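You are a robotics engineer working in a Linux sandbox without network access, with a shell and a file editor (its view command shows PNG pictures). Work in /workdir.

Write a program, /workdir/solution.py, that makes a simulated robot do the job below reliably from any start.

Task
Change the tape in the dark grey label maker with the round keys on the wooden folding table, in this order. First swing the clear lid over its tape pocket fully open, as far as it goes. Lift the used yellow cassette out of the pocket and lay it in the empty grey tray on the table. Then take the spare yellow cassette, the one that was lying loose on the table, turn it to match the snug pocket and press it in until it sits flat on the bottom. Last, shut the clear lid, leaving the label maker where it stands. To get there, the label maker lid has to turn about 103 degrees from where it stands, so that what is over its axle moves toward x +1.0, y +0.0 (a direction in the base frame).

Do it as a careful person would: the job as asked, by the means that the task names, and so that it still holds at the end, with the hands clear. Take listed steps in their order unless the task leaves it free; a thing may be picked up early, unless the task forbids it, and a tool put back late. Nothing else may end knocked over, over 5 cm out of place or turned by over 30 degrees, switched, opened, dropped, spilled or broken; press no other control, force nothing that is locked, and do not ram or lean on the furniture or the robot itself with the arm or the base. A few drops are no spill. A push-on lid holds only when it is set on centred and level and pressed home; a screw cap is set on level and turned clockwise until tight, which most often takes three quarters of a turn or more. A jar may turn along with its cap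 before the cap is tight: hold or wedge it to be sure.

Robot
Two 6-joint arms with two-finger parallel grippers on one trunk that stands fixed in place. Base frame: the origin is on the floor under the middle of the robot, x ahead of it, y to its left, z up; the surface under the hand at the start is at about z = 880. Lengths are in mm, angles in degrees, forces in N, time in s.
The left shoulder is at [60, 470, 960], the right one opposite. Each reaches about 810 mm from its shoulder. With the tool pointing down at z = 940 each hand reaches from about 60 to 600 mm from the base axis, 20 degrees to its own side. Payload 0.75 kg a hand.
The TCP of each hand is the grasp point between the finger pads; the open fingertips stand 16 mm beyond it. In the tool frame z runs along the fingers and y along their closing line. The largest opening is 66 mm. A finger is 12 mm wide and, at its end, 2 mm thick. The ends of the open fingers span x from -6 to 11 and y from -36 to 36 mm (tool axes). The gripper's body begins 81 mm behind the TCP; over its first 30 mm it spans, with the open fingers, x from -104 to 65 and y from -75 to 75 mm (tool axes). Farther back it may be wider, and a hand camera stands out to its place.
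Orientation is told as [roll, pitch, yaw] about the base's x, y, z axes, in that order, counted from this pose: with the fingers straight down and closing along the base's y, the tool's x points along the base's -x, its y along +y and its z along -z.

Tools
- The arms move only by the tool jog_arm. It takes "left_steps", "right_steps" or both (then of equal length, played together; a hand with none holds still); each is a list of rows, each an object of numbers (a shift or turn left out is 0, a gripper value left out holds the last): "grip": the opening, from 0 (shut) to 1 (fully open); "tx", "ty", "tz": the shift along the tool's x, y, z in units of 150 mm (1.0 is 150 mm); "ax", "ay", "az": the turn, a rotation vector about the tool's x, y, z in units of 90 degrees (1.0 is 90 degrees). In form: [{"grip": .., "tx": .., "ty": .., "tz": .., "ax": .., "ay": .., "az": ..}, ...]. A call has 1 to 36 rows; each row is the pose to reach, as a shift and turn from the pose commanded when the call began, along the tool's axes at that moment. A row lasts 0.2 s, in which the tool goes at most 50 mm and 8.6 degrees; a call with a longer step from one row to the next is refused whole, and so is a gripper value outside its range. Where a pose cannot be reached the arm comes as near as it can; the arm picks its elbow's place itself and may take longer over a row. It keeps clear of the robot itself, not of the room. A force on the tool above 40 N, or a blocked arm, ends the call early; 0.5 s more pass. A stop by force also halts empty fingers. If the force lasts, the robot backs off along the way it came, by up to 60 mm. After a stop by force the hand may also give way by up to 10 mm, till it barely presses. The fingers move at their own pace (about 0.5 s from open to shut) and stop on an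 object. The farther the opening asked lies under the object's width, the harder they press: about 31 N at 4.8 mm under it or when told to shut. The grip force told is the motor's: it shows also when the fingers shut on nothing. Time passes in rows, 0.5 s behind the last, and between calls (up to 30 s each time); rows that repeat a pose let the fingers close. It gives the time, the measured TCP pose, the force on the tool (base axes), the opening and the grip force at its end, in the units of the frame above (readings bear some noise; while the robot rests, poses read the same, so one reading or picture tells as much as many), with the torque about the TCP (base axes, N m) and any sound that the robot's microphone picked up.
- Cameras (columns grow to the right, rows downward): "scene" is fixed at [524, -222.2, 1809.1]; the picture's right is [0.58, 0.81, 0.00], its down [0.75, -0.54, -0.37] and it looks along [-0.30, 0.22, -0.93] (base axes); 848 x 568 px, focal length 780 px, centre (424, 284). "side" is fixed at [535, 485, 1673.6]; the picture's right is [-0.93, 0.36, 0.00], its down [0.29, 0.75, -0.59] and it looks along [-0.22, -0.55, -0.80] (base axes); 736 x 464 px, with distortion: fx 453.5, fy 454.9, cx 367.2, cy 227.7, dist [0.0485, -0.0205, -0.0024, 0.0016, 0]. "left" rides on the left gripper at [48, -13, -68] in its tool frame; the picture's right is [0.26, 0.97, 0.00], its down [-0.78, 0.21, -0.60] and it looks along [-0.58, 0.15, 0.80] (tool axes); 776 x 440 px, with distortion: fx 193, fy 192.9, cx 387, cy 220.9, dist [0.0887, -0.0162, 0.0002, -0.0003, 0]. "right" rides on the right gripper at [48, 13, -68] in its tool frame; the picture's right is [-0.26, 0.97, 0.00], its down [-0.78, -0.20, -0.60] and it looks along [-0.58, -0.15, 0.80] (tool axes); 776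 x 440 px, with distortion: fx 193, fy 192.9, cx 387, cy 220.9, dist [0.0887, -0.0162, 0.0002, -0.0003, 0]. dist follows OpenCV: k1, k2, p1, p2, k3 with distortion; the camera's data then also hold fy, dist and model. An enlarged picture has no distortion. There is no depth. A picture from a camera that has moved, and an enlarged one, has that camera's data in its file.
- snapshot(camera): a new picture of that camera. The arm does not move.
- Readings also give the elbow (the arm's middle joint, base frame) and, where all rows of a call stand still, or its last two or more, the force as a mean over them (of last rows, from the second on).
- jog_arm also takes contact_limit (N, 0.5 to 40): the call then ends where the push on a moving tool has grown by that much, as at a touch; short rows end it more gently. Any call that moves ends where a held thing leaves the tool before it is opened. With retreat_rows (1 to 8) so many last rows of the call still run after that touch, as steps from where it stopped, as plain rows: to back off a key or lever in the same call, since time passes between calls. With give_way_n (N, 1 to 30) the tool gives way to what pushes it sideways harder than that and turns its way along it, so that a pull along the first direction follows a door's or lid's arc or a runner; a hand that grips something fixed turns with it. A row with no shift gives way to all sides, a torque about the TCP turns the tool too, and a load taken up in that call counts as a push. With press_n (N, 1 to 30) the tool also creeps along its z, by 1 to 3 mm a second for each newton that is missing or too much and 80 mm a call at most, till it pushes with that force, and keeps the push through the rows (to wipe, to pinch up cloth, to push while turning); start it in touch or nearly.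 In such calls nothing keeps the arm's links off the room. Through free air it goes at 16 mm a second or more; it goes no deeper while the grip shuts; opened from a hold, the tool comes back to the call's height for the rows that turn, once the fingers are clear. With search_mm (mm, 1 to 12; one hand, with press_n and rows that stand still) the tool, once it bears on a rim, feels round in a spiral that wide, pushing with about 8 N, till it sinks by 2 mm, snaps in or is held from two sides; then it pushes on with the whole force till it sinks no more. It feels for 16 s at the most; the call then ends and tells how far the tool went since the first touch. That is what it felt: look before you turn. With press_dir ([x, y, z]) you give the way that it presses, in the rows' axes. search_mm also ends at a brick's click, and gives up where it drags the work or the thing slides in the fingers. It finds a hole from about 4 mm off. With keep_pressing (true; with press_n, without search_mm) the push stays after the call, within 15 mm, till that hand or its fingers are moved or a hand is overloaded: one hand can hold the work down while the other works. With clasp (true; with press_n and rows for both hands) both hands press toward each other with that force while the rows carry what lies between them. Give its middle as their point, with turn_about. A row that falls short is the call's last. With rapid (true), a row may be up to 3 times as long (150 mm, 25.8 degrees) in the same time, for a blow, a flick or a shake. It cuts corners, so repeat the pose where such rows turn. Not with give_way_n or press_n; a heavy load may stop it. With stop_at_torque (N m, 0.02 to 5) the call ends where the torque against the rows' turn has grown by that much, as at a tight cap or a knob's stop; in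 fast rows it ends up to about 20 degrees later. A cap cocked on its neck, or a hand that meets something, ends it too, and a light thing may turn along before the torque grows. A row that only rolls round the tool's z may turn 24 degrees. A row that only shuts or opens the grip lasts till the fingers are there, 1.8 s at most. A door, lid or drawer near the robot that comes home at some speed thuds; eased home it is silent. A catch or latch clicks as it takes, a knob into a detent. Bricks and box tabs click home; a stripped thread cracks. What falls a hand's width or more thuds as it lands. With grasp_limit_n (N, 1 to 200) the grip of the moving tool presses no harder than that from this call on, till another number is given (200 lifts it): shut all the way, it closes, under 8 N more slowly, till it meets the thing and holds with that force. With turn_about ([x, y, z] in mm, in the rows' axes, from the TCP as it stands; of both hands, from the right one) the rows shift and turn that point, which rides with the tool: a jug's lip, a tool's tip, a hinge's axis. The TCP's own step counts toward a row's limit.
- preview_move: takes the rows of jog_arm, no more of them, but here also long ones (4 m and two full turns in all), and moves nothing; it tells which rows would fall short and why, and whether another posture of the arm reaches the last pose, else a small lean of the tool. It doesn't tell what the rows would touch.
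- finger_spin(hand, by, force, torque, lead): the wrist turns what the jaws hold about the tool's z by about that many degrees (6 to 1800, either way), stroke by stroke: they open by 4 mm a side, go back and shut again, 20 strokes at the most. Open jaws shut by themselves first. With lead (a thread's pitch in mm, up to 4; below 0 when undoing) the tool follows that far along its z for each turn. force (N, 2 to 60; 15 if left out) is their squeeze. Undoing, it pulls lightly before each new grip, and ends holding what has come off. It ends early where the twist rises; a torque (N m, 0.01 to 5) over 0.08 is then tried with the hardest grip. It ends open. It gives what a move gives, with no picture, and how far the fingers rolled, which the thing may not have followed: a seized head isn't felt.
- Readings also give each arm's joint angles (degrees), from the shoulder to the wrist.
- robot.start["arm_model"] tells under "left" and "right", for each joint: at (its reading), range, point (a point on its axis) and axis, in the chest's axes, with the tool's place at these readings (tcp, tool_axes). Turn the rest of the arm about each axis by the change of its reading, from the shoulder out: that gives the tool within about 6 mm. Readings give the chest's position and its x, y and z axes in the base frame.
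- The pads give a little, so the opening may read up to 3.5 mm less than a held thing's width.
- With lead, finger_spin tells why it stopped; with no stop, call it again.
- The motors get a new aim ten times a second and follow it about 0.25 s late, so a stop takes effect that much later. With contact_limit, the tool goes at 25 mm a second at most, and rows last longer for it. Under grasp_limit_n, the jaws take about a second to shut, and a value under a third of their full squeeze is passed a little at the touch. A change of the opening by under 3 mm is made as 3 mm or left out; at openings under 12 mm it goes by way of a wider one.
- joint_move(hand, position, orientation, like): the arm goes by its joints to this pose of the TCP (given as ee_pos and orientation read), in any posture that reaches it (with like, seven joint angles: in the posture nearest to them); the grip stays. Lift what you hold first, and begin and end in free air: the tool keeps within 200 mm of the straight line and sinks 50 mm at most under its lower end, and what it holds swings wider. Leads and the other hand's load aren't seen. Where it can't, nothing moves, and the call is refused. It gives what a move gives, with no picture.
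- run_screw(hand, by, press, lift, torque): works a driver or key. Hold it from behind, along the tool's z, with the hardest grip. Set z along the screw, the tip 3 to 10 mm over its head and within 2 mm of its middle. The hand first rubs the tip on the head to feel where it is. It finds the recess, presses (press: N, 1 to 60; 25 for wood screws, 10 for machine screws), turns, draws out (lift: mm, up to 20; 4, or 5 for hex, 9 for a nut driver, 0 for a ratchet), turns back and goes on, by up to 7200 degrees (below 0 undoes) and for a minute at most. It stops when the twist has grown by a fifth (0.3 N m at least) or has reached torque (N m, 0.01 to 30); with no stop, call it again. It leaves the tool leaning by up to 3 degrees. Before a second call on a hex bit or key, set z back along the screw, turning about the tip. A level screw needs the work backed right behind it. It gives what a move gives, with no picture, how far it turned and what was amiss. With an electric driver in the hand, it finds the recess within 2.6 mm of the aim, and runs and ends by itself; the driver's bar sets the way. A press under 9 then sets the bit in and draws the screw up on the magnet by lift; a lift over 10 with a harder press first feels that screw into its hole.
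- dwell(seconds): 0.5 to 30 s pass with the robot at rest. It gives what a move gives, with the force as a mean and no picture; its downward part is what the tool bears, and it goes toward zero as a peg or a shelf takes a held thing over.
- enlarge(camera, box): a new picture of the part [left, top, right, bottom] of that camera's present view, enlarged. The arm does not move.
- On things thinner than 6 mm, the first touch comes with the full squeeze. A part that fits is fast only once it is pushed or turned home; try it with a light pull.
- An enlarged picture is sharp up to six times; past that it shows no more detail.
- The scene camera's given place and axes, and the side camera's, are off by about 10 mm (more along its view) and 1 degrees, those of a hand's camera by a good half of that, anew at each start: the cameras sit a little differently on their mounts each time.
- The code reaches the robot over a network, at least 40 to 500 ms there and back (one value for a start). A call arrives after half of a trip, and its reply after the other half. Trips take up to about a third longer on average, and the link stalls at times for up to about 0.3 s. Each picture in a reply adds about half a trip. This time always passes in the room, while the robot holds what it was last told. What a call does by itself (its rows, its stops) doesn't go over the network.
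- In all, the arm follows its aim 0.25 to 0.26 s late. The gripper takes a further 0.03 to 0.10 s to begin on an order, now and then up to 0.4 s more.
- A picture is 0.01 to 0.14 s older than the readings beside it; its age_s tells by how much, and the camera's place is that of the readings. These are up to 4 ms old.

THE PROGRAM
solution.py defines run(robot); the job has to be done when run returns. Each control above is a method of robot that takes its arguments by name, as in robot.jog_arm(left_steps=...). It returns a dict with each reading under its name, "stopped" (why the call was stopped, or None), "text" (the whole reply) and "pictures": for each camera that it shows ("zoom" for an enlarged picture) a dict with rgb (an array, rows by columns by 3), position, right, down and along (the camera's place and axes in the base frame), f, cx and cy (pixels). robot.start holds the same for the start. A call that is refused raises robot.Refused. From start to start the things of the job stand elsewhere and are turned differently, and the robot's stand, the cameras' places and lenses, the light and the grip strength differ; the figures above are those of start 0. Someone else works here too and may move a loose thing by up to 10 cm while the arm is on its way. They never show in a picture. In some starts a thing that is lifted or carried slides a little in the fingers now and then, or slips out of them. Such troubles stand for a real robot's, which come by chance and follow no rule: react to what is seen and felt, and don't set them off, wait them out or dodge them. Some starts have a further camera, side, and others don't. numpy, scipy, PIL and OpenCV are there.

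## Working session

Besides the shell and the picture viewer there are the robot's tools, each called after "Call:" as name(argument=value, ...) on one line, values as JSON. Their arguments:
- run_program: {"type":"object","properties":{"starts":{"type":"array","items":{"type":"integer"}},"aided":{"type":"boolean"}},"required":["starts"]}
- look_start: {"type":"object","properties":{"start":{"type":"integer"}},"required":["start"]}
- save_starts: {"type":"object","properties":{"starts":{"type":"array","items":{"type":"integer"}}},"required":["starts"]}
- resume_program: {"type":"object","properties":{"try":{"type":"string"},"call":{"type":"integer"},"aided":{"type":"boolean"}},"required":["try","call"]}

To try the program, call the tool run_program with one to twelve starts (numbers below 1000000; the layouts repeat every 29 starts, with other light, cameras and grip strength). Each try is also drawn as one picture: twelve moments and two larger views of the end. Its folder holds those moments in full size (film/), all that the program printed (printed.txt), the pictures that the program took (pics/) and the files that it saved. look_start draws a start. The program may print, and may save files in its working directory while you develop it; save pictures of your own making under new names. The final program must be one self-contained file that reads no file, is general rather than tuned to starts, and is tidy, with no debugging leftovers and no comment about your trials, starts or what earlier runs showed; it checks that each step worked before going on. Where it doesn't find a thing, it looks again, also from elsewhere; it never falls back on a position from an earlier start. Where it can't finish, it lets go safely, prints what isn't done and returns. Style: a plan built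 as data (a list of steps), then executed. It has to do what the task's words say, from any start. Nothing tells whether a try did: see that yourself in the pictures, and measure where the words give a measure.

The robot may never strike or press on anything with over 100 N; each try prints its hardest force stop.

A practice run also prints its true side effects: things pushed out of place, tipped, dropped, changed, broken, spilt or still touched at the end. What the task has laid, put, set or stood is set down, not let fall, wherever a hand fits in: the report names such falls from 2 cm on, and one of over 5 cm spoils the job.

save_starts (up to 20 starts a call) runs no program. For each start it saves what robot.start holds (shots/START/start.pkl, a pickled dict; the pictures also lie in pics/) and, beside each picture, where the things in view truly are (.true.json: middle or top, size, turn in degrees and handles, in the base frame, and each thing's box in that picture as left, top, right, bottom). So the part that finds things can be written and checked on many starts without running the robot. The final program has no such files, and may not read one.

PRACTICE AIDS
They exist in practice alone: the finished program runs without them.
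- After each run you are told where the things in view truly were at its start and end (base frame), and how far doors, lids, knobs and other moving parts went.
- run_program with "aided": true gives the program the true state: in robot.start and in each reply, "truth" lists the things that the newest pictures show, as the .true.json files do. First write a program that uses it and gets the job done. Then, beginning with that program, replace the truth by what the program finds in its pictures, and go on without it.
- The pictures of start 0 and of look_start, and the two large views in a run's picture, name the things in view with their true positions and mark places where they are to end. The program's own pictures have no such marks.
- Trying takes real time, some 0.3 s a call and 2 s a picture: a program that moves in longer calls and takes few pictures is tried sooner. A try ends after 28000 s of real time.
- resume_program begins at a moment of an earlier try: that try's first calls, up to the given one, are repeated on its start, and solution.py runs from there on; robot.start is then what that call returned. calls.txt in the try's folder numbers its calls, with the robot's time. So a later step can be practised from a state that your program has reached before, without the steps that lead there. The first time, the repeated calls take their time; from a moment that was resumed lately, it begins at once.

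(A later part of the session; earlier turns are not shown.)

```bash
cd /workdir/dev && ls -la && cat p1.py
```

```text
total 56112
drwxr-xr-x 2 agent agent     4096 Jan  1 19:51 .
drwxr-xr-x 7 agent agent     4096 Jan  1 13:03 ..
-rw-r--r-- 1 agent agent     3608 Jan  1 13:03 base.py
-rw-r--r-- 1 agent agent      467 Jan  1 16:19 brief.py
-rw-r--r-- 1 agent agent       50 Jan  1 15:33 build.sh
-rw-r--r-- 1 agent agent     1624 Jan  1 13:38 c1.py
-rw-r--r-- 1 agent agent     1641 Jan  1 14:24 clr.py
-rw-r--r-- 1 agent agent      979 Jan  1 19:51 corner.py
-rw-r--r-- 1 agent agent     1787 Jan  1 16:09 dry.py
-rw-r--r-- 1 agent agent     1379 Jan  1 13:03 e1.py
-rw-r--r-- 1 agent agent     1231 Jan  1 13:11 e2.py
-rw-r--r-- 1 agent agent      778 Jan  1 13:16 e3.py
-rw-r--r-- 1 agent agent     1276 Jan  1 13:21 e4.py
-rw-r--r-- 1 agent agent     2270 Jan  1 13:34 eye.pkl
-rw-r--r-- 1 agent agent      961 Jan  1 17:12 faults.py
-rw-r--r-- 1 agent agent    59948 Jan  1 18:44 final_v1.py
-rw-r--r-- 1 agent agent    60095 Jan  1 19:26 final_v2.py
-rw-r--r-- 1 agent agent     4036 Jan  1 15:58 harness.py
-rw-r--r-- 1 agent agent     1596 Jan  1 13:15 kin.py
-rw-r--r-- 1 agent agent     1842 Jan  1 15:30 kp.py
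-rw-r--r-- 1 agent agent      998 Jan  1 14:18 lag.py
-rw-r--r-- 1 agent agent      959 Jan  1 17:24 lidset.py
-rw-r--r-- 1 agent agent      864 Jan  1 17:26 lidtest.py
-rw-r--r-- 1 agent agent      946 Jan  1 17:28 lidtest2.py
-rw-r--r-- 1 agent agent      621 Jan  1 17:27 lidtest3.py
-rw-r--r-- 1 agent agent 56989107 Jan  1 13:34 looks.pkl
-rw-r--r-- 1 agent agent      976 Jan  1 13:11 m1.py
-rw-r--r-- 1 agent agent      603 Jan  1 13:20 m2.py
-rw-r--r-- 1 agent agent     1544 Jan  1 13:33 m3.py
-rw-r--r-- 1 agent agent     2282 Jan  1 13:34 m4.py
-rw-r--r-- 1 agent agent     2385 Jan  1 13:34 m5.py
-rw-r--r-- 1 agent agent     1026 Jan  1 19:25 ov.py
-rw-r--r-- 1 agent agent    24658 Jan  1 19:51 p1.py
-rw-r--r-- 1 agent agent    24485 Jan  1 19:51 p1_v2.bak
-rw-r--r-- 1 agent agent    14504 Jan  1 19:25 p2.py
-rw-r--r-- 1 agent agent    14504 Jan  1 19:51 p2_v2.bak
-rw-r--r-- 1 agent agent    22067 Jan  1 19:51 p3.py
-rw-r--r-- 1 agent agent    21106 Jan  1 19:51 p3_v2.bak
-rw-r--r-- 1 agent agent      479 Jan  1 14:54 pics.py
-rw-r--r-- 1 agent agent      264 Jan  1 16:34 reobs.py
-rw-r--r-- 1 agent agent      861 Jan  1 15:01 replay.py
-rw-r--r-- 1 agent agent      677 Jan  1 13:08 sheet.py
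-rw-r--r-- 1 agent agent     2533 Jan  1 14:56 stiff.py
-rw-r--r-- 1 agent agent     2394 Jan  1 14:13 t1.py
-rw-r--r-- 1 agent agent      361 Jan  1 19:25 tfirst.py
-rw-r--r-- 1 agent agent     1571 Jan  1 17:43 tgrid.py
-rw-r--r-- 1 agent agent     1054 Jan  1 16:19 tmargin.py
-rw-r--r-- 1 agent agent     2847 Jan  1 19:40 tmove.py
-rw-r--r-- 1 agent agent     1150 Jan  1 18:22 tplan.py
-rw-r--r-- 1 agent agent     1275 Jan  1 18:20 traytest.py
-rw-r--r-- 1 agent agent      763 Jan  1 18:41 tshade.py
-rw-r--r-- 1 agent agent     1295 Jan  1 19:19 tvar.py
-rw-r--r-- 1 agent agent     5841 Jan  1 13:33 vis.py
-rw-r--r-- 1 agent agent      293 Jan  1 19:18 vp.py
-rw-r--r-- 1 agent agent     1942 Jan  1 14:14 x1.py
-rw-r--r-- 1 agent agent      808 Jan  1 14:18 x2.py
-rw-r--r-- 1 agent agent     3345 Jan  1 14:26 x3.py
"""Change the tape cassette of a label maker.

Lengths are in mm and angles in degrees; poses are 4x4 frames in the base frame.
Outlines of simple shape models are fitted to the pictures. One Gaussian belief ties
the things, the camera mounts and the arms' joint offsets together, so that each look
from a hand tells where its fingertips truly are.
"""
import itertools
from collections import namedtuple

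import cv2
import numpy as np
from scipy.spatial.transform import Rotation

inv, norm = np.linalg.inv, np.linalg.norm


class Failed(Exception):
    """A step could not be done."""


# ---------------------------------------------------------------- geometry

def vec(*numbers):
    return np.array(numbers, float)


def pose(shift=(0, 0, 0), turn=(0, 0, 0)):
    frame = np.eye(4)
    frame[:3, :3] = cv2.Rodrigues(np.radians(np.array(turn, float)))[0]
    frame[:3, 3] = shift
    return frame


def pose_from_axes(origin, axes):
    return pose(origin, Rotation.from_matrix(np.transpose(axes)).as_rotvec(degrees=True))


def turn_of(frame):
    return Rotation.from_matrix(frame[:3, :3]).as_rotvec(degrees=True)


def yaw_of(frame):
    return np.degrees(np.arctan2(-frame[0, 1], frame[1, 1]))


def tilt_of(frame):
    return np.degrees(np.arccos(min(abs(frame[2, 2]), 1.0)))


def wrapped(angle, period=360):
    return (angle + period / 2) % period - period / 2


def place(frame, points):
    return np.asarray(points, float) @ frame[:3, :3].T + frame[:3, 3]


def yawed(angle):
    return pose(turn=(0, 0, angle))


def box(xs, ys, zs):
    return np.array(list(itertools.product(xs, ys, zs)), float)


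def ring(x, y, radius, z):
    angles = np.radians(np.arange(0, 360, 15))
    return np.c_[x + radius * np.cos(angles), y + radius * np.sin(angles), np.full(24, z)]


def rounded_box(xs, ys, zs, radius, edge):
    """Corners of a box whose upright edges have the radius and whose rims the edge."""
    points = []
    for (x, sx), (y, sy), (z, sz) in itertools.product(*(zip(r, (-1, 1)) for r in (xs, ys, zs))):
        for up, round_ in np.radians(list(itertools.product((0, 30, 60, 90), range(0, 91, 18)))):
            out = radius - edge + edge * np.cos(up)
            points.append((x + sx * (out * np.cos(round_) - radius),
                           y + sy * (out * np.sin(round_) - radius),
                           z + sz * edge * (np.sin(up) - 1)))
    return np.array(points)


# ---------------------------------------------------------------- belief

class Belief:
    """One Gaussian over named groups of numbers."""

    def __init__(self):
        self.slots, self.mean, self.cov = {}, np.zeros(0), np.zeros((0, 0))

    def __getitem__(self, name):
        return self.mean[self.slots[name]]

    def restart(self, name, value, spread):
        if name not in self.slots:
            self.slots[name] = len(self.mean) + np.arange(len(spread))
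            self.mean, self.cov = (np.pad(a, (0, len(spread))) for a in (self.mean, self.cov))
        slot = self.slots[name]
        self.mean[slot] = value
        self.cov[slot, :] = self.cov[:, slot] = 0
        self.loosen(name, spread)

    def loosen(self, name, spread):
        slot = self.slots[name]
        self.cov[slot, slot] += np.square(spread)

    def fit(self, names, errors, prior):
        """Move the named groups to make errors() small; return their covariance."""
        slot = np.concatenate([self.slots[name] for name in names])
        weight = inv(self.cov[np.ix_(slot, slot)])
        for _ in range(3):
            error, slopes = errors(), []
            for i in slot:
                self.mean[i] += 0.01
                slopes.append((errors() - error) / 0.01)
                self.mean[i] -= 0.01
            slopes = np.array(slopes)
            trusted = slopes / (1 + error ** 2) / max(1, len(error) / 40)
            cov = inv(weight + trusted @ slopes.T)
            self.mean[slot] -= cov @ (trusted @ error + weight @ (self.mean - prior)[slot])
        return cov

    def surprise(self, names, prior):
        """How many standard deviations the named groups lie from the prior."""
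        slot = np.concatenate([self.slots[name] for name in names])
        change = (self.mean - prior)[slot]
        return np.sqrt(change @ np.linalg.solve(self.cov[np.ix_(slot, slot)], change))

    def accept(self, names, cov, prior):
        """Pass a fit on to all that is tied to the named groups."""
        slot = np.concatenate([self.slots[name] for name in names])
        before = self.cov[np.ix_(slot, slot)]
        gain = self.cov[:, slot] @ inv(before)
        self.mean = prior + gain @ (self.mean - prior)[slot]
        self.cov = self.cov + gain @ (cov - before) @ gain.T
        self.cov = (self.cov + self.cov.T) / 2


# ---------------------------------------------------------------- pictures

def chroma(rgb, more, less):
    return 255 * (rgb[..., more] - rgb[..., less]) / (rgb[..., more] + rgb[..., less] + 30)


SHADES = {  # about 1 more inside a part of that shade than just outside it, or over
    "bright": lambda rgb: rgb.mean(-1) / 25,
    "dark": lambda rgb: -rgb.mean(-1) / 12,
    "red": lambda rgb: (rgb[..., 0] - rgb[..., 2]) / 25,
    "green": lambda rgb: (rgb[..., 1] - rgb[..., 2]) / 12,
    "grey": lambda rgb: chroma(rgb, 2, 0) / 20,
    "yellow": lambda rgb: chroma(rgb, 1, 2) / 25,
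}

# A part with a like edge close by is only sought once the fit is within its reach.
Part = namedtuple("Part", "shade corners reach", defaults=[np.inf])
Edges = namedtuple("Edges", "points pixels normals found")


def border(flat, corners, gap):
    """Points along the convex hull of flat, taken from corners, and their outward normals."""
    first = cv2.convexHull(np.float32(flat), returnPoints=False).ravel()
    second = np.roll(first, -1)
< truncated lines 268-340 >
...ame, radius, yaws, cell=3):
        """Slide and turn a frame over a level plane; return its best places, best first.

        Here eye, the camera's pose, and frame are in the base frame.
        """
        corners = place(frame, np.vstack([part.corners for part in parts]))
        origin = vec(*frame[:2, 3], corners[:, 2].max())
        near = round(radius / cell)
        rim = int(norm(corners - origin, axis=1).max() * 1.5 / cell) + 4
        grid = np.arange(-near - rim, near + rim + 1) * cell
        ground = origin + np.stack(np.meshgrid(grid, grid, [0], indexing="ij"), -1)[:, :, 0]
        rgb = cv2.GaussianBlur(self.sample(self.project(place(inv(eye), ground))), (3, 3), 0.6)
        maps = {part.shade: SHADES[part.shade](rgb) for part in parts}

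        def window(shade, point):
            i, j = np.clip(np.round(point / cell).astype(int), -rim, rim) + rim
            return maps[shade][i:i + 2 * near + 1, j:j + 2 * near + 1]

        def flat(points):
            rays = points - eye[:3, 3]
            return (eye[:3, 3] + rays * (origin[2] - eye[2, 3]) / rays[:, 2:] - origin)[:, :2]

        scores = np.zeros((len(yaws), 2 * near + 1, 2 * near + 1), np.float32)
        for score, yaw in zip(scores, yaws):
            for shade, corners, _ in parts:
                corners = place(frame @ yawed(yaw), corners)
                points, normals = border(flat(corners), corners, np.ptp(corners, axis=0).max() / 7)
                for point, normal in zip(flat(points), normals):
                    step = window(shade, point - 5 * normal) - window(shade, point + 5 * normal)
                    score += np.fmin(np.fmax(step, 0), 1.5) / (1.5 * len(points) * len(parts))
        places = []
        while len(places) < 6 and scores.max() > 0.12:
            k, i, j = np.unravel_index(scores.argmax(), scores.shape)
            places.append(pose(vec(i - near, j - near, 0) * cell) @ frame @ yawed(yaws[k]))
            scores[:, max(i - 8, 0):i + 9, max(j - 8, 0):j + 9] = 0
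        return places


# ---------------------------------------------------------------- arms

JOINTS = [0, 1, 3, 4, 5, 6]
TIP = vec(3.65, 0, 16)
FULL_OPENING = 66.0
FULL_STRETCH = 600
FINGERS_DOWN = pose(turn=(0, 180, 0))
HAND = np.vstack([
    box((-20, 20), np.linspace(-75, 75, 7), (-81,)),
    box((42, 60), np.linspace(-24, 24, 3), (-62,)), box((65,), np.linspace(-24, 24, 3), (-81, -111)),
    box((-60, -82, -104), np.linspace(-21, 21, 3), (-81, -125))])
STIFFNESS = vec(43, 265, 227, 78, 37, 10)  # N m a radian
# How far each joint rests from its command after turning backward, and forward.
SLACK = np.array([(0.15, 1.9, 0.85, 0.15, 0.35, 0.25), (-0.15, 0.2, -0.3, -0.15, -0.15, -0.25)])


def aim(tip, heading=0, lean=0, spin=0):
    """The tool pose with the fingertips at tip, leaning so that they point along the heading."""
    return (pose(tip) @ yawed(heading) @ pose(turn=(0, -lean, 0)) @ yawed(spin)
            @ FINGERS_DOWN @ pose(-TIP))


def raised(frame, height):
    return pose((0, 0, height)) @ frame


def turned(tool, angle):
    """The tool pose turned about the upright line through the fingertips."""
    tip = place(tool, TIP)
    return pose(tip) @ yawed(angle) @ pose(-tip) @ tool


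def fingers(width, back=-24):
    """The corners of both fingers in the tool frame, from their ends back to that z."""
    end = box((-1.34, 8.65), (0, 1.65), (16,))
    root = box((-15.56, 16.61), (3.86, 19.43), (-24,))
    finger = np.vstack([end, end + (root - end) * (16 - back) / 40]) + (0, width / 2, 0)
    return [finger * (1, side, 1) for side in (-1, 1)]


def between(start, end, share):
    """A tool pose on the way from start to end, the fingertips on a straight line."""
    frame = start @ pose(turn=share * turn_of(inv(start) @ end))
    tip = place(start, TIP) * (1 - share) + place(end, TIP) * share
    return pose(tip - place(frame, TIP)) @ frame


class Arm:
    """One arm. Poses are true ones; its moves allow for joint offsets, sag and friction."""

    def __init__(self, robot, hand, belief):
        self.robot, self.hand, self.belief = robot, hand, belief
        model = robot.start["arm_model"][hand]
        chest = pose_from_axes(robot.start["chest position"], robot.start["chest axes"])
        self.zero, self.limits, pivots, axes = (
            np.array(model[key], float)[JOINTS] for key in ("at", "range", "point", "axis"))
        self.pivots = place(chest, pivots)
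        self.axes = axes @ chest[:3, :3].T / norm(axes, axis=1, keepdims=True)
        self.tool = chest @ pose_from_axes(model["tcp"], model["tool_axes"])
        self.shoulder, self.wrist = self.pivots[1], place(inv(self.tool), self.pivots[4])
        self.side = np.sign(self.shoulder[1])
        belief.restart(hand, 0, (1, 1.5, 2, 3, 2.5, 2.5))
        self.slack, self.drift = SLACK.copy(), np.zeros(6)
        self.opening, self.pushing, self.bearing, self.heard = FULL_OPENING, None, None, ""
        self.read(robot.start)
        self.command = self.forward(self.joints)

    def links(self, joints):
        frames = [np.eye(4)]
        for pivot, axis, angle in zip(self.pivots, self.axes, joints - self.zero):
            step = pose(turn=axis * angle)
            step[:3, 3] = pivot - step[:3, :3] @ pivot
            frames.append(frames[-1] @ step)
        return np.array(frames)

    def forward(self, joints):
        return self.links(joints)[-1] @ self.tool

    def slopes(self, joints):
        """The tool pose, and the fingertips' shift and turn for a radian of each joint."""
        links = self.links(joints)
        frame = links[-1] @ self.tool
        axes = np.einsum("nij,nj->ni", links[:-1, :3, :3], self.axes)
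        pivots = np.einsum("nij,nj->ni", links[:-1, :3, :3], self.pivots) + links[:-1, :3, 3]
        return frame, np.cross(axes, place(frame, TIP) - pivots), axes

    def inverse(self, goal, joints=None):
        """The joint angles for a tool pose, or None where the arm cannot take it."""
        if joints is None:
            x, y, _ = place(goal, self.wrist) - self.shoulder
            waist = -self.side * np.degrees(np.arctan2(y, x))
            joints = vec(waist, 20, 55, 0, 80, wrapped(waist + self.side * yaw_of(goal)))
            joints = self.solve(goal, joints)
            joints = None if joints is None else wrapped(joints)
        else:
            joints = self.solve(goal, joints)
        return joints if joints is not None and self.leeway(joints) > 0 else None

    def solve(self, goal, joints):
        for _ in range(25):
            frame, shifts, turns = self.slopes(joints)
            error = np.r_[place(goal, TIP) - place(frame, TIP), np.radians(turn_of(goal @ inv(frame))) * 200]
            if norm(error) < 0.02:
                return joints
            slopes = np.c_[shifts, turns * 200]
            step = np.degrees(np.linalg.solve(slopes @ slopes.T + 4 * np.eye(6), slopes @ error))
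            joints = joints + step / max(1, abs(step).max() / 25)
        return None

    def reach(self, goal, joints=None):
        joints = self.inverse(goal, joints)
        if joints is None:
            raise Failed(f"the {self.hand} arm cannot reach the place")
        return joints

    def leeway(self, joints):
        return min((joints - self.limits[:, 0]).min(), (self.limits[:, 1] - joints).min())

    def stretch(self, frame):
        return norm(place(frame, self.wrist) - self.shoulder)

    def drawn_in(self, frame, way):
        home = (self.shoulder - frame[:3, 3]) * (1, 1, 0)
        return pose(home / norm(home) * way) @ frame

    def above(self, frame, height):
        """A pose over the given one: straight up for 30 mm, then also back and toward the shoulder."""
        way = max(height - 30, 0)
        return self.drawn_in(pose((*(-0.8 * way * frame[:2, 2]), height)) @ frame, 0.35 * way)

    def leaning(self, frame, heading, lean, spin):
        """The tool pose for the fingertips at the frame, leaning more where they would not reach."""
        poses = [frame @ aim((0, 0, 0), heading, lean + more, spin) for more in range(13)]
        return next((tool for tool in poses if self.stretch(tool) < FULL_STRETCH - 14), poses[-1])

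    def read(self, reply):
        position, angles, joints, self.width = (
            reply[f"{self.hand}_{key}"] for key in ("ee_pos", "orientation", "joint angles", "width"))
        turn = Rotation.from_euler("xyz", angles, degrees=True).as_rotvec(degrees=True)
        self.joints = np.array(joints, float)[JOINTS]
        self.told(pose(position, turn) @ FINGERS_DOWN)
        self.heard += reply.get("heard") or ""

    def told(self, frame):
        """Take the joint angles from a reading of the tool's pose, which is the finer one."""
        joints = self.solve(frame, self.joints)
        self.joints = self.joints if joints is None else joints

    @property
    def posture(self):
        return self.joints + self.belief[self.hand]

    @property
    def now(self):
        return self.forward(self.posture)

    @property
    def tip(self):
        return place(self.now, TIP)

    def miss(self, goal):
        return self.tip - place(goal, TIP)

    def lag(self, joints):
        """How far the joints will rest from their command, going the way they drift."""
        backward, forward = self.slack.copy()
        backward[1] += (norm((place(self.forward(joints), self.wrist) - self.shoulder)[:2]) - 350) / 160
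        return forward + (backward - forward) * (1 - self.drift) / 2

    def send(self, frames, **options):
        for first in range(0, len(frames), 36):
            batch, rows = frames[first:first + 36], []
            for frame in batch:
                step = inv(self.command) @ frame
                numbers = np.r_[step[:3, 3] / 150, turn_of(step) / 90, self.opening / FULL_OPENING]
                rows.append(dict(zip(("tx", "ty", "tz", "ax", "ay", "az", "grip"), numbers.tolist())))
            reply = self.robot.jog_arm(**{f"{self.hand}_steps": rows}, **options)
            self.read(reply)
            if reply["stopped"]:
                self.command, self.pushing, self.bearing = self.forward(self.joints), None, None
                raise Failed(f"the {self.hand} arm was stopped: {reply['stopped']}")
            self.command = batch[-1]

    def play(self, postures, free):
        """Go through true joint angles, one a row. In free air the miss refines the slack."""
        frames, last = [], self.command
        before = self.joints if self.pushing is None else self.pushing
        for joints in np.array(postures) - self.belief[self.hand]:
            self.drift = np.clip(self.drift + (joints - before) / 0.08, -1, 1)
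            frame = self.forward(joints - self.lag(joints))
            change = inv(last) @ frame
            count = int(max(norm(change[:3, 3]) / 45, norm(turn_of(change)) / 8)) + 1
            frames += [between(last, frame, (i + 1) / count) for i in range(count)]
            last, before = frame, joints
        self.send(frames + frames[-1:])
        self.pushing = None if free else before
        if free:
            learnt = self.slack + 0.6 * np.outer((-1, 1), self.drift).clip(0) * (self.joints - before)
            self.slack = np.clip(learnt, SLACK - 1.2, SLACK + 1.2)

    def move(self, *goals, pace=12, free=True):
        """Go along straight lines through the goals, pace mm a row; free if it ends in the air."""
        joints = self.posture if self.pushing is None else self.pushing + self.belief[self.hand]
        postures, start = [], self.forward(joints)
        for goal in goals:
            length = max(norm(place(goal, TIP) - place(start, TIP)), 3 * norm(turn_of(inv(start) @ goal)))
            count = int(length / pace) + 1
            for i in range(count):
                joints = self.reach(between(start, goal, (i + 1) / count), joints)
                postures.append(joints)
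            start = goal
        for last in (False, False, True):
            try:
                return self.play(postures, free)
            except Failed as stop:
                # Near full stretch the joints' friction alone can read as the force limit.
                if last or "force" not in str(stop) or self.stretch(self.now) < 565:
                    raise
                postures = postures[np.argmin(norm(postures - self.posture, axis=1)):]

    def settle(self, goal, within=1.3):
        """Go to a pose in free air and work off what is left of the error."""
        for _ in range(5):
            if norm(self.miss(goal)) > within:
                self.move(goal, pace=7)

    def sink(self, goal, within=2.2):
        """Go down to a pose as far as what is in the way lets the hand; return how high it stays."""
        beyond = 0
        for _ in range(4):
            self.move(raised(goal, -beyond), pace=5, free=False)
            height = self.miss(goal)[2]
            beyond += min(height, 6)
            if height < within:
                break
        return height

    def press(self, force, slide=(0, 0, 0)):
        """Bear down with the fingertips, at a slant so that the joints' give does not drag them; then slide."""
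        shifts = self.slopes(self.posture)[1]
        way = -(shifts[:, 2] / STIFFNESS) @ shifts * (0.6, 0.6, 1)
        self.bearing = way / norm(way)
        shifts = np.linspace((0, 0, 0), slide, int(norm(slide) / 2.5) + 1)
        self.send([self.command] * 11 + [pose(shift) @ self.command for shift in shifts],
                  press_n=force, press_dir=(self.bearing @ self.command[:3, :3]).tolist())

    def lift_off(self):
        """End a press, which has taken the command down by an unknown way."""
        if self.bearing is None:
            return
        level = self.tip[2]
        for _ in range(7):
            before = self.joints
            self.send([pose(-self.bearing * way) @ self.command for way in (7, 14, 20, 20)])
            if self.tip[2] > level + 8:
                break
        self.drift = np.clip((self.joints - before) / 0.08, -1, 1)
        self.command, self.pushing, self.bearing = self.forward(self.joints - self.lag(self.joints)), None, None

    def grip(self, opening, force=25):
        self.opening = opening
        self.send([self.command] * 3, grasp_limit_n=force)

    def swing_to(self, goal):
        """Go to a pose by the joints; both ends have to be well above the table."""
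        joints = self.reach(goal) - self.belief[self.hand]
        command = self.forward(joints)
        angles = Rotation.from_matrix((command @ FINGERS_DOWN)[:3, :3]).as_euler("xyz", degrees=True)
        reply = self.robot.joint_move(hand=self.hand, position=command[:3, 3].tolist(),
                                      orientation=angles.tolist(), like=np.insert(joints, 2, 0).tolist())
        self.read(reply)
        self.command, self.pushing = self.forward(self.joints) if reply["stopped"] else command, None
        if reply["stopped"]:
            raise Failed(f"the {self.hand} arm was stopped: {reply['stopped']}")
```

```bash
cd /workdir/dev && cat p2.py
```

```text
# ---------------------------------------------------------------- the things

def key(x, y, radius):
    return np.vstack([ring(x, y, radius, 40), ring(x, y, radius, 44.5), ring(x, y, radius - 1.5, 46)])


# The label maker's frame lies under the middle of its pocket, with x from the keys to the hinge.
MAKER = [
    Part("bright", box((-75.9, -53.8), (-40.1, 40.1), (40.5,))),
    *(Part("bright", key(-103, y, 11.6)) for y in (-40, 0, 40)),
    Part("red", key(-138, 35, 10.5)),
    Part("green", key(-138, -35, 10.5)),
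    Part("dark", box((-32, 32), (-60, 60), (40.2,)), reach=3),
    Part("grey", rounded_box((-159.1, -40), (-69.2, 69.2), (0, 40), 11.5, 3)),
    Part("grey", box((-39, 39.4), (-67.4, 67.4), (4, 40.2))),
]
POCKET = pose((0, 0, 16))
HINGE = vec(42, 0, 45)
WIDE_OPEN = 105
HANDLE = vec(-70, 0, 20)  # in the lid's frame, which lies on the hinge
BOW = np.c_[np.full(13, -70), (-25, -25, -25, -22.7, -16, -8, 0, 8, 16, 22.7, 25, 25, 25),
            (3, 7, 12, 17.7, 20, 20, 20, 20, 20, 17.7, 12, 7, 3)]  # the handle's middle line
CASSETTE_SIZE = vec(44, 60, 18)
CASSETTE = [Part("yellow", rounded_box((-22, 22), (-30, 30), (0, 18), 4, 3.8))]
SOLE = box(np.linspace(-22, 22, 7), np.linspace(-30, 30, 9), (0,))
TRAY = [Part("grey", rounded_box((-60, 60), (-90, 90), (0, 30), 7, 1))]
TRAY_FLOOR = 4
SHAPES = {"maker": MAKER, "tray": TRAY, "used": CASSETTE, "spare": CASSETTE}
# The share of its outline that tells a thing from others like it.
AGREEMENT = {"maker": 0.5, "tray": 0.52, "used": 0.62, "spare": 0.62}

# Blocks that stand on the table: x from, x to, y from, y to, height.
BLOCKS = {
    "maker": [(-159, -32, -69, 69, 40), (-149, -91, -52, 52, 46), (-130, -73, -150, -69, 10),
              (-32, 32, -60, 60, 16), (-32, 40, -68, -60, 40), (-32, 40, 60, 68, 40),
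              (32, 46, -68, 68, 45), (46, 86, -71, 71, 132)],
    "tray": [(-60, 60, -90, 90, TRAY_FLOOR), (-60, -56, -90, 90, 30), (56, 60, -90, 90, 30),
             (-60, 60, -90, -86, 30), (-60, 60, 86, 90, 30)],
}
FLOORS = sorted({0, *(block[4] for blocks in BLOCKS.values() for block in blocks)})

# Spreads of a frame's shift and turn.
FIXED = 0.01
LYING = vec(30, 30, 0.3, 0.2, 0.2, 20)
TUMBLED = vec(30, 30, 25, 15, 15, 20)
HELD = vec(4, 0.7, 3, 1, 6, 1)
REACHES = (12, 8, 5, 3, 2, 1.5)


class World:
    """Frames of the arms, cameras and things, each riding on a parent, and looks at them."""

    def __init__(self, robot):
        self.robot, self.belief, self.nodes = robot, Belief(), {}
        self.arms = {hand: Arm(robot, hand, self.belief) for hand in ("left", "right")}
        self.lenses = robot.start["pictures"]
        self.fixed_cameras = [camera for camera in ("scene", "side") if camera in self.lenses]
        self.put("table", None, pose((0, 0, 880)), vec(FIXED, FIXED, 5, FIXED, FIXED, FIXED))
        for camera, picture in self.lenses.items():
            if camera in self.arms:
                self.put(f"{camera} camera", camera, View(camera, picture).told, (6, 6, 6, 0.6, 0.6, 0.6))
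            else:
                self.put(f"{camera} camera", None, View(camera, picture).told, (9, 9, 18, 1, 1, 1))

    def put(self, name, parent, frame, spread):
        self.nodes[name] = parent, inv(self.frame(parent)) @ frame
        self.belief.restart(name, 0, spread)

    def frame(self, name):
        if name is None:
            return np.eye(4)
        if name in self.arms:
            return self.arms[name].now
        parent, rest = self.nodes[name]
        return self.frame(parent) @ rest @ pose(*self.belief[name].reshape(2, 3))

    def relative(self, name, to):
        return inv(self.frame(to)) @ self.frame(name)

    def chain(self, name):
        if name is None:
            return []
        return [name] + ([] if name in self.arms else self.chain(self.nodes[name][0]))

    @property
    def level(self):
        return self.frame("table")[2, 3]

    def headroom(self, points, margin=3):
        """How high points lie over the table or the block under them."""
        top = np.zeros(points.shape[:-1])
        for name in BLOCKS.keys() & self.nodes.keys():
            x, y, _ = np.moveaxis(place(inv(self.frame(name)), points), -1, 0)
            for x0, x1, y0, y1, height in BLOCKS[name]:
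                over = (x > x0 - margin) & (x < x1 + margin) & (y > y0 - margin) & (y < y1 + margin)
                top = np.maximum(top, over * height)
        return points[..., 2] - self.level - top

    def clearance(self, frame):
        """How high a cassette at the frame hangs over what is under it."""
        return self.headroom(place(frame, SOLE), -4).min()

    def held(self):
        return {name: self.arms[parent] for name, (parent, _) in self.nodes.items()
                if parent in self.arms and name in SHAPES}

    def picture(self, camera, points, subject=None):
        """An enlarged picture that holds the points as far as it can, with the hands blanked."""
        lens, eye = self.lenses[camera], f"{camera} camera"
        size = vec(*lens["rgb"].shape[1::-1])
        seen = place(inv(self.frame(eye)), points)
        rays = seen[:, :2] / np.maximum(seen[:, 2:], norm(seen[:, :2], axis=1, keepdims=True) / 1.6)
        k1, k2 = lens.get("dist", (0, 0))[:2]
        square = (rays ** 2).sum(1, keepdims=True)
        pixels = rays * (1 + k1 * square + k2 * square ** 2) * lens["f"] + (lens["cx"], lens["cy"])
        pixels = np.clip(pixels, 0, size)
        half = np.clip(np.ptp(pixels, axis=0) / 2, size / 10, size / 2)
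        middle = np.clip((pixels.min(0) + pixels.max(0)) / 2, half, size - half)
        reply = self.robot.enlarge(camera=camera, box=[int(n) for n in (*(middle - half), *(middle + half))])
        view = View(camera, reply["pictures"]["zoom"])
        if camera in self.arms:
            self.arms[camera].told(view.told @ inv(self.nodes[eye][1]))
        covers = [(name, CASSETTE[0].corners) for name in self.held()]
        for hand, arm in self.arms.items():
            bodies = fingers(arm.width, -50) if hand == camera else fingers(arm.width, -81) + [HAND]
            covers += [(hand, corners) for corners in bodies]
        for name, corners in covers:
            if name != subject:
                view.cover(place(self.relative(name, eye), corners))
        return view

    def unhidden(self, eye, points):
        rays = self.frame(eye)[:3, 3] - points
        rays /= norm(rays, axis=1, keepdims=True)
        return (self.headroom(points + np.arange(8, 45, 4)[:, None, None] * rays, margin=1) > -1).all(0)

    def align(self, view, name, parts, names, prior, reaches, gap):
        """Fit a thing's outlines to a view: the share that agrees, the mean and its covariance."""
        belief, eye = self.belief, f"{view.camera} camera"
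        for reach in reaches:
            edges = view.edges(parts, self.relative(name, eye), reach, gap)
            visible = np.ones(len(edges.found), bool)
            if parts is CASSETTE:
                visible = self.unhidden(eye, place(self.frame(name), edges.points))
            found = Edges(*(values[edges.found & visible] for values in edges))
            if len(found.points) < 20:
                return 0, None, None
            cov = belief.fit(names, lambda: view.misses(found, self.relative(name, eye)) * 5 / reach, prior)
        seen = self.relative(name, eye)
        agreeing = abs(view.misses(found, seen)) < max(0.7, 1.2 * norm(seen[:3, 3]) / view.focal)
        sunk = parts is CASSETTE and self.clearance(self.frame(name)) < -5
        return agreeing.sum() / visible.sum() * (belief.surprise(names, prior) < 8 and not sunk), belief.mean, cov

    def observe(self, view, name, parts, guesses=(), least=0.45, reaches=REACHES, gap=2.0):
        """Fit a thing from its place and from other guesses; keep the best fit if it is good."""
        belief = self.belief
        names = sorted(set(self.chain(f"{view.camera} camera") + self.chain(name)))
        prior, fits = belief.mean, []
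        for guess in (None, *guesses):
            belief.mean = prior.copy()
            if guess is not None:
                parent, rest = self.nodes[name]
                change = inv(self.frame(parent) @ rest) @ guess
                belief.mean[belief.slots[name]] = np.r_[change[:3, 3], turn_of(change)]
            fits.append(self.align(view, name, parts, names, prior, reaches, gap))
            if fits[-1][0] > 0.7:
                break
        share, belief.mean, cov = max(fits, key=lambda fit: fit[0])
        if share < least:
            belief.mean = prior
            return False
        belief.accept(names, cov, prior)
        return True

    def look(self, camera, name, spreads=(LYING / 20, LYING), radius=45, least=None):
        """Measure a thing again near its place, allowing it ever wider spreads."""
        parts, frame = SHAPES[name], self.frame(name)
        least = least or (AGREEMENT[name] if parts is TRAY else 0.45)
        corners = place(frame, np.vstack([part.corners for part in parts]))
        margin = vec(radius, radius, 10) / 2 + 10
        view = self.picture(camera, box(*zip(corners.min(0) - margin, corners.max(0) + margin)), name)
        if camera in self.arms and camera not in self.chain(name):
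            self.belief.loosen(camera, np.full(6, 0.4))
        guesses = view.search(self.frame(f"{camera} camera"), parts, frame, radius, (-8, 0, 8), 2) if radius else ()
        cov = self.belief.cov.copy()
        for spread in spreads:
            self.belief.loosen(name, spread)
            if self.observe(view, name, parts, guesses, least):
                return True
        self.belief.cov = cov
        return False

    def landings(self, camera, frame):
        """Where along the line of sight a cassette that seems to lie on the table can rest."""
        ray = self.frame(f"{camera} camera")[:3, 3] - frame[:3, 3]
        frames = [pose(ray / ray[2] * height) @ frame for height in FLOORS]
        return [there for there in frames if abs(self.clearance(there)) < 0.5] or [frame]

    def colours(self, view, frame, points):
        seen = place(inv(self.frame(f"{view.camera} camera")) @ frame, points)
        return view.sample(view.project(seen)[None])[0]

    def wood(self, view):
        """The colour of the table round the label maker."""
        beside = box(np.arange(-190, 100, 10), (-200, -170, 100, 120), (0,))
        return np.nanmedian(self.colours(view, self.frame("maker"), beside), axis=0)

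    def may_be(self, name, view, frame):
        """Whether a thing can be at the frame: in reach, near its last place and not taken for another."""
        def distance(other, point=(0, 0, 0)):
            return norm((place(self.frame(other), point) - frame[:3, 3])[:2])

        if min(norm(frame[:3, 3] - arm.shoulder) for arm in self.arms.values()) > 760:
            return False
        if name in self.nodes and distance(name) > 220:
            return False
        if name == "tray":
            floor = self.colours(view, frame, box(range(-40, 41, 10), range(-70, 71, 10), (TRAY_FLOOR,)))
            black = (floor.mean(1) < 0.5 * self.wood(view).mean()).mean() > 0.5
            return not black and distance("maker", (-60, 0, 0)) > 110
        return all(distance(twin) > 30 for twin in self.nodes if twin != name and SHAPES.get(twin) is SHAPES[name])

    def find(self, camera, name):
        """Search all of the table within the arms' reach for a thing."""
        middle, radius, parts = vec(420, 0, self.level), 520, SHAPES[name]
        view = self.picture(camera, middle + box((-250, 300), (-radius, radius), (0,)))
        yaws = np.arange(-60, 61, 6) if parts is MAKER else np.arange(-90, 90, 6)
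        guesses = [guess for guess in view.search(self.frame(f"{camera} camera"), parts, pose(middle), radius, yaws)
                   if self.may_be(name, view, guess)]
        last = self.frame(name) if name in self.nodes else None
        if parts is CASSETTE:
            guesses = [there for guess in guesses[:3] for there in self.landings(camera, guess)]
        for spread, guess in itertools.product((LYING, TUMBLED) if parts is CASSETTE else (LYING,), guesses):
            self.put(name, "table", guess, spread)
            if self.look(camera, name, (FIXED,), 0, AGREEMENT[name]):
                return True
        if last is None:
            self.nodes.pop(name, None)
        else:
            self.put(name, "table", last, LYING)
        return False

    def calibrate(self, arm):
        """Find how a hand's camera sits, from the outlines of the hand's own fingers."""
        seen = 0
        for opening in (30, FULL_OPENING):
            arm.grip(opening)
            view = self.picture(arm.hand, place(arm.now, box((-25, 25), (-45, 45), (-15, 30))), arm.hand)
            parts = [Part("dark", corners) for corners in fingers(arm.width)]
            seen += self.observe(view, arm.hand, parts, (), 0.5, (14, 12, 10, 8, 6, 4, 3, 2, 1.5, 1), 0.7)
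        return seen == 2

    def lid_angle(self, camera):
        """How far the lid is open, by its handle, or None where that does not stand out."""
        if not self.look(camera, "maker"):
            return None
        view = self.picture(camera, place(self.frame("maker"), box((-50, 100), (-60, 60), (40, 130))))

        def support(angle):
            bow = place(self.relative("maker", f"{camera} camera") @ pose(HINGE, (0, angle, 0)), BOW)
            pixels = view.project(bow)
            across = np.gradient(pixels, axis=0)[:, ::-1] * (1, -1)
            across *= view.focal / bow[:, 2:] / norm(across, axis=1, keepdims=True)
            grey = SHADES["grey"](view.sample(pixels[:, None] + vec(-6, -2, 0, 2, 6)[:, None] * across[:, None]))
            return np.nan_to_num((grey[:, 1:4].min(1) - grey[:, [0, 4]].max(1)) / 3).clip(0, 1).mean()

        angles = np.arange(-2, WIDE_OPEN + 5, 0.5)
        scores = np.array([support(angle) for angle in angles])
        weights = (scores - 0.8 * scores.max()).clip(0) * (abs(angles - angles[scores.argmax()]) < 6)
        return weights @ angles / weights.sum() if scores.max() > 0.42 else None

    def is_bare(self, view, frame):
        """Whether a cassette at the frame would have plain table under and around it."""
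        spot, wood = self.colours(view, frame, box(range(-26, 27, 4), range(-48, 49, 4), (0,))), self.wood(view)
        odd = np.hypot(*(chroma(spot, i, i + 1) - chroma(wood, i, i + 1) for i in (0, 1))) > 16
        return np.isnan(spot).mean() < 0.5 and odd.mean() < 0.05
```

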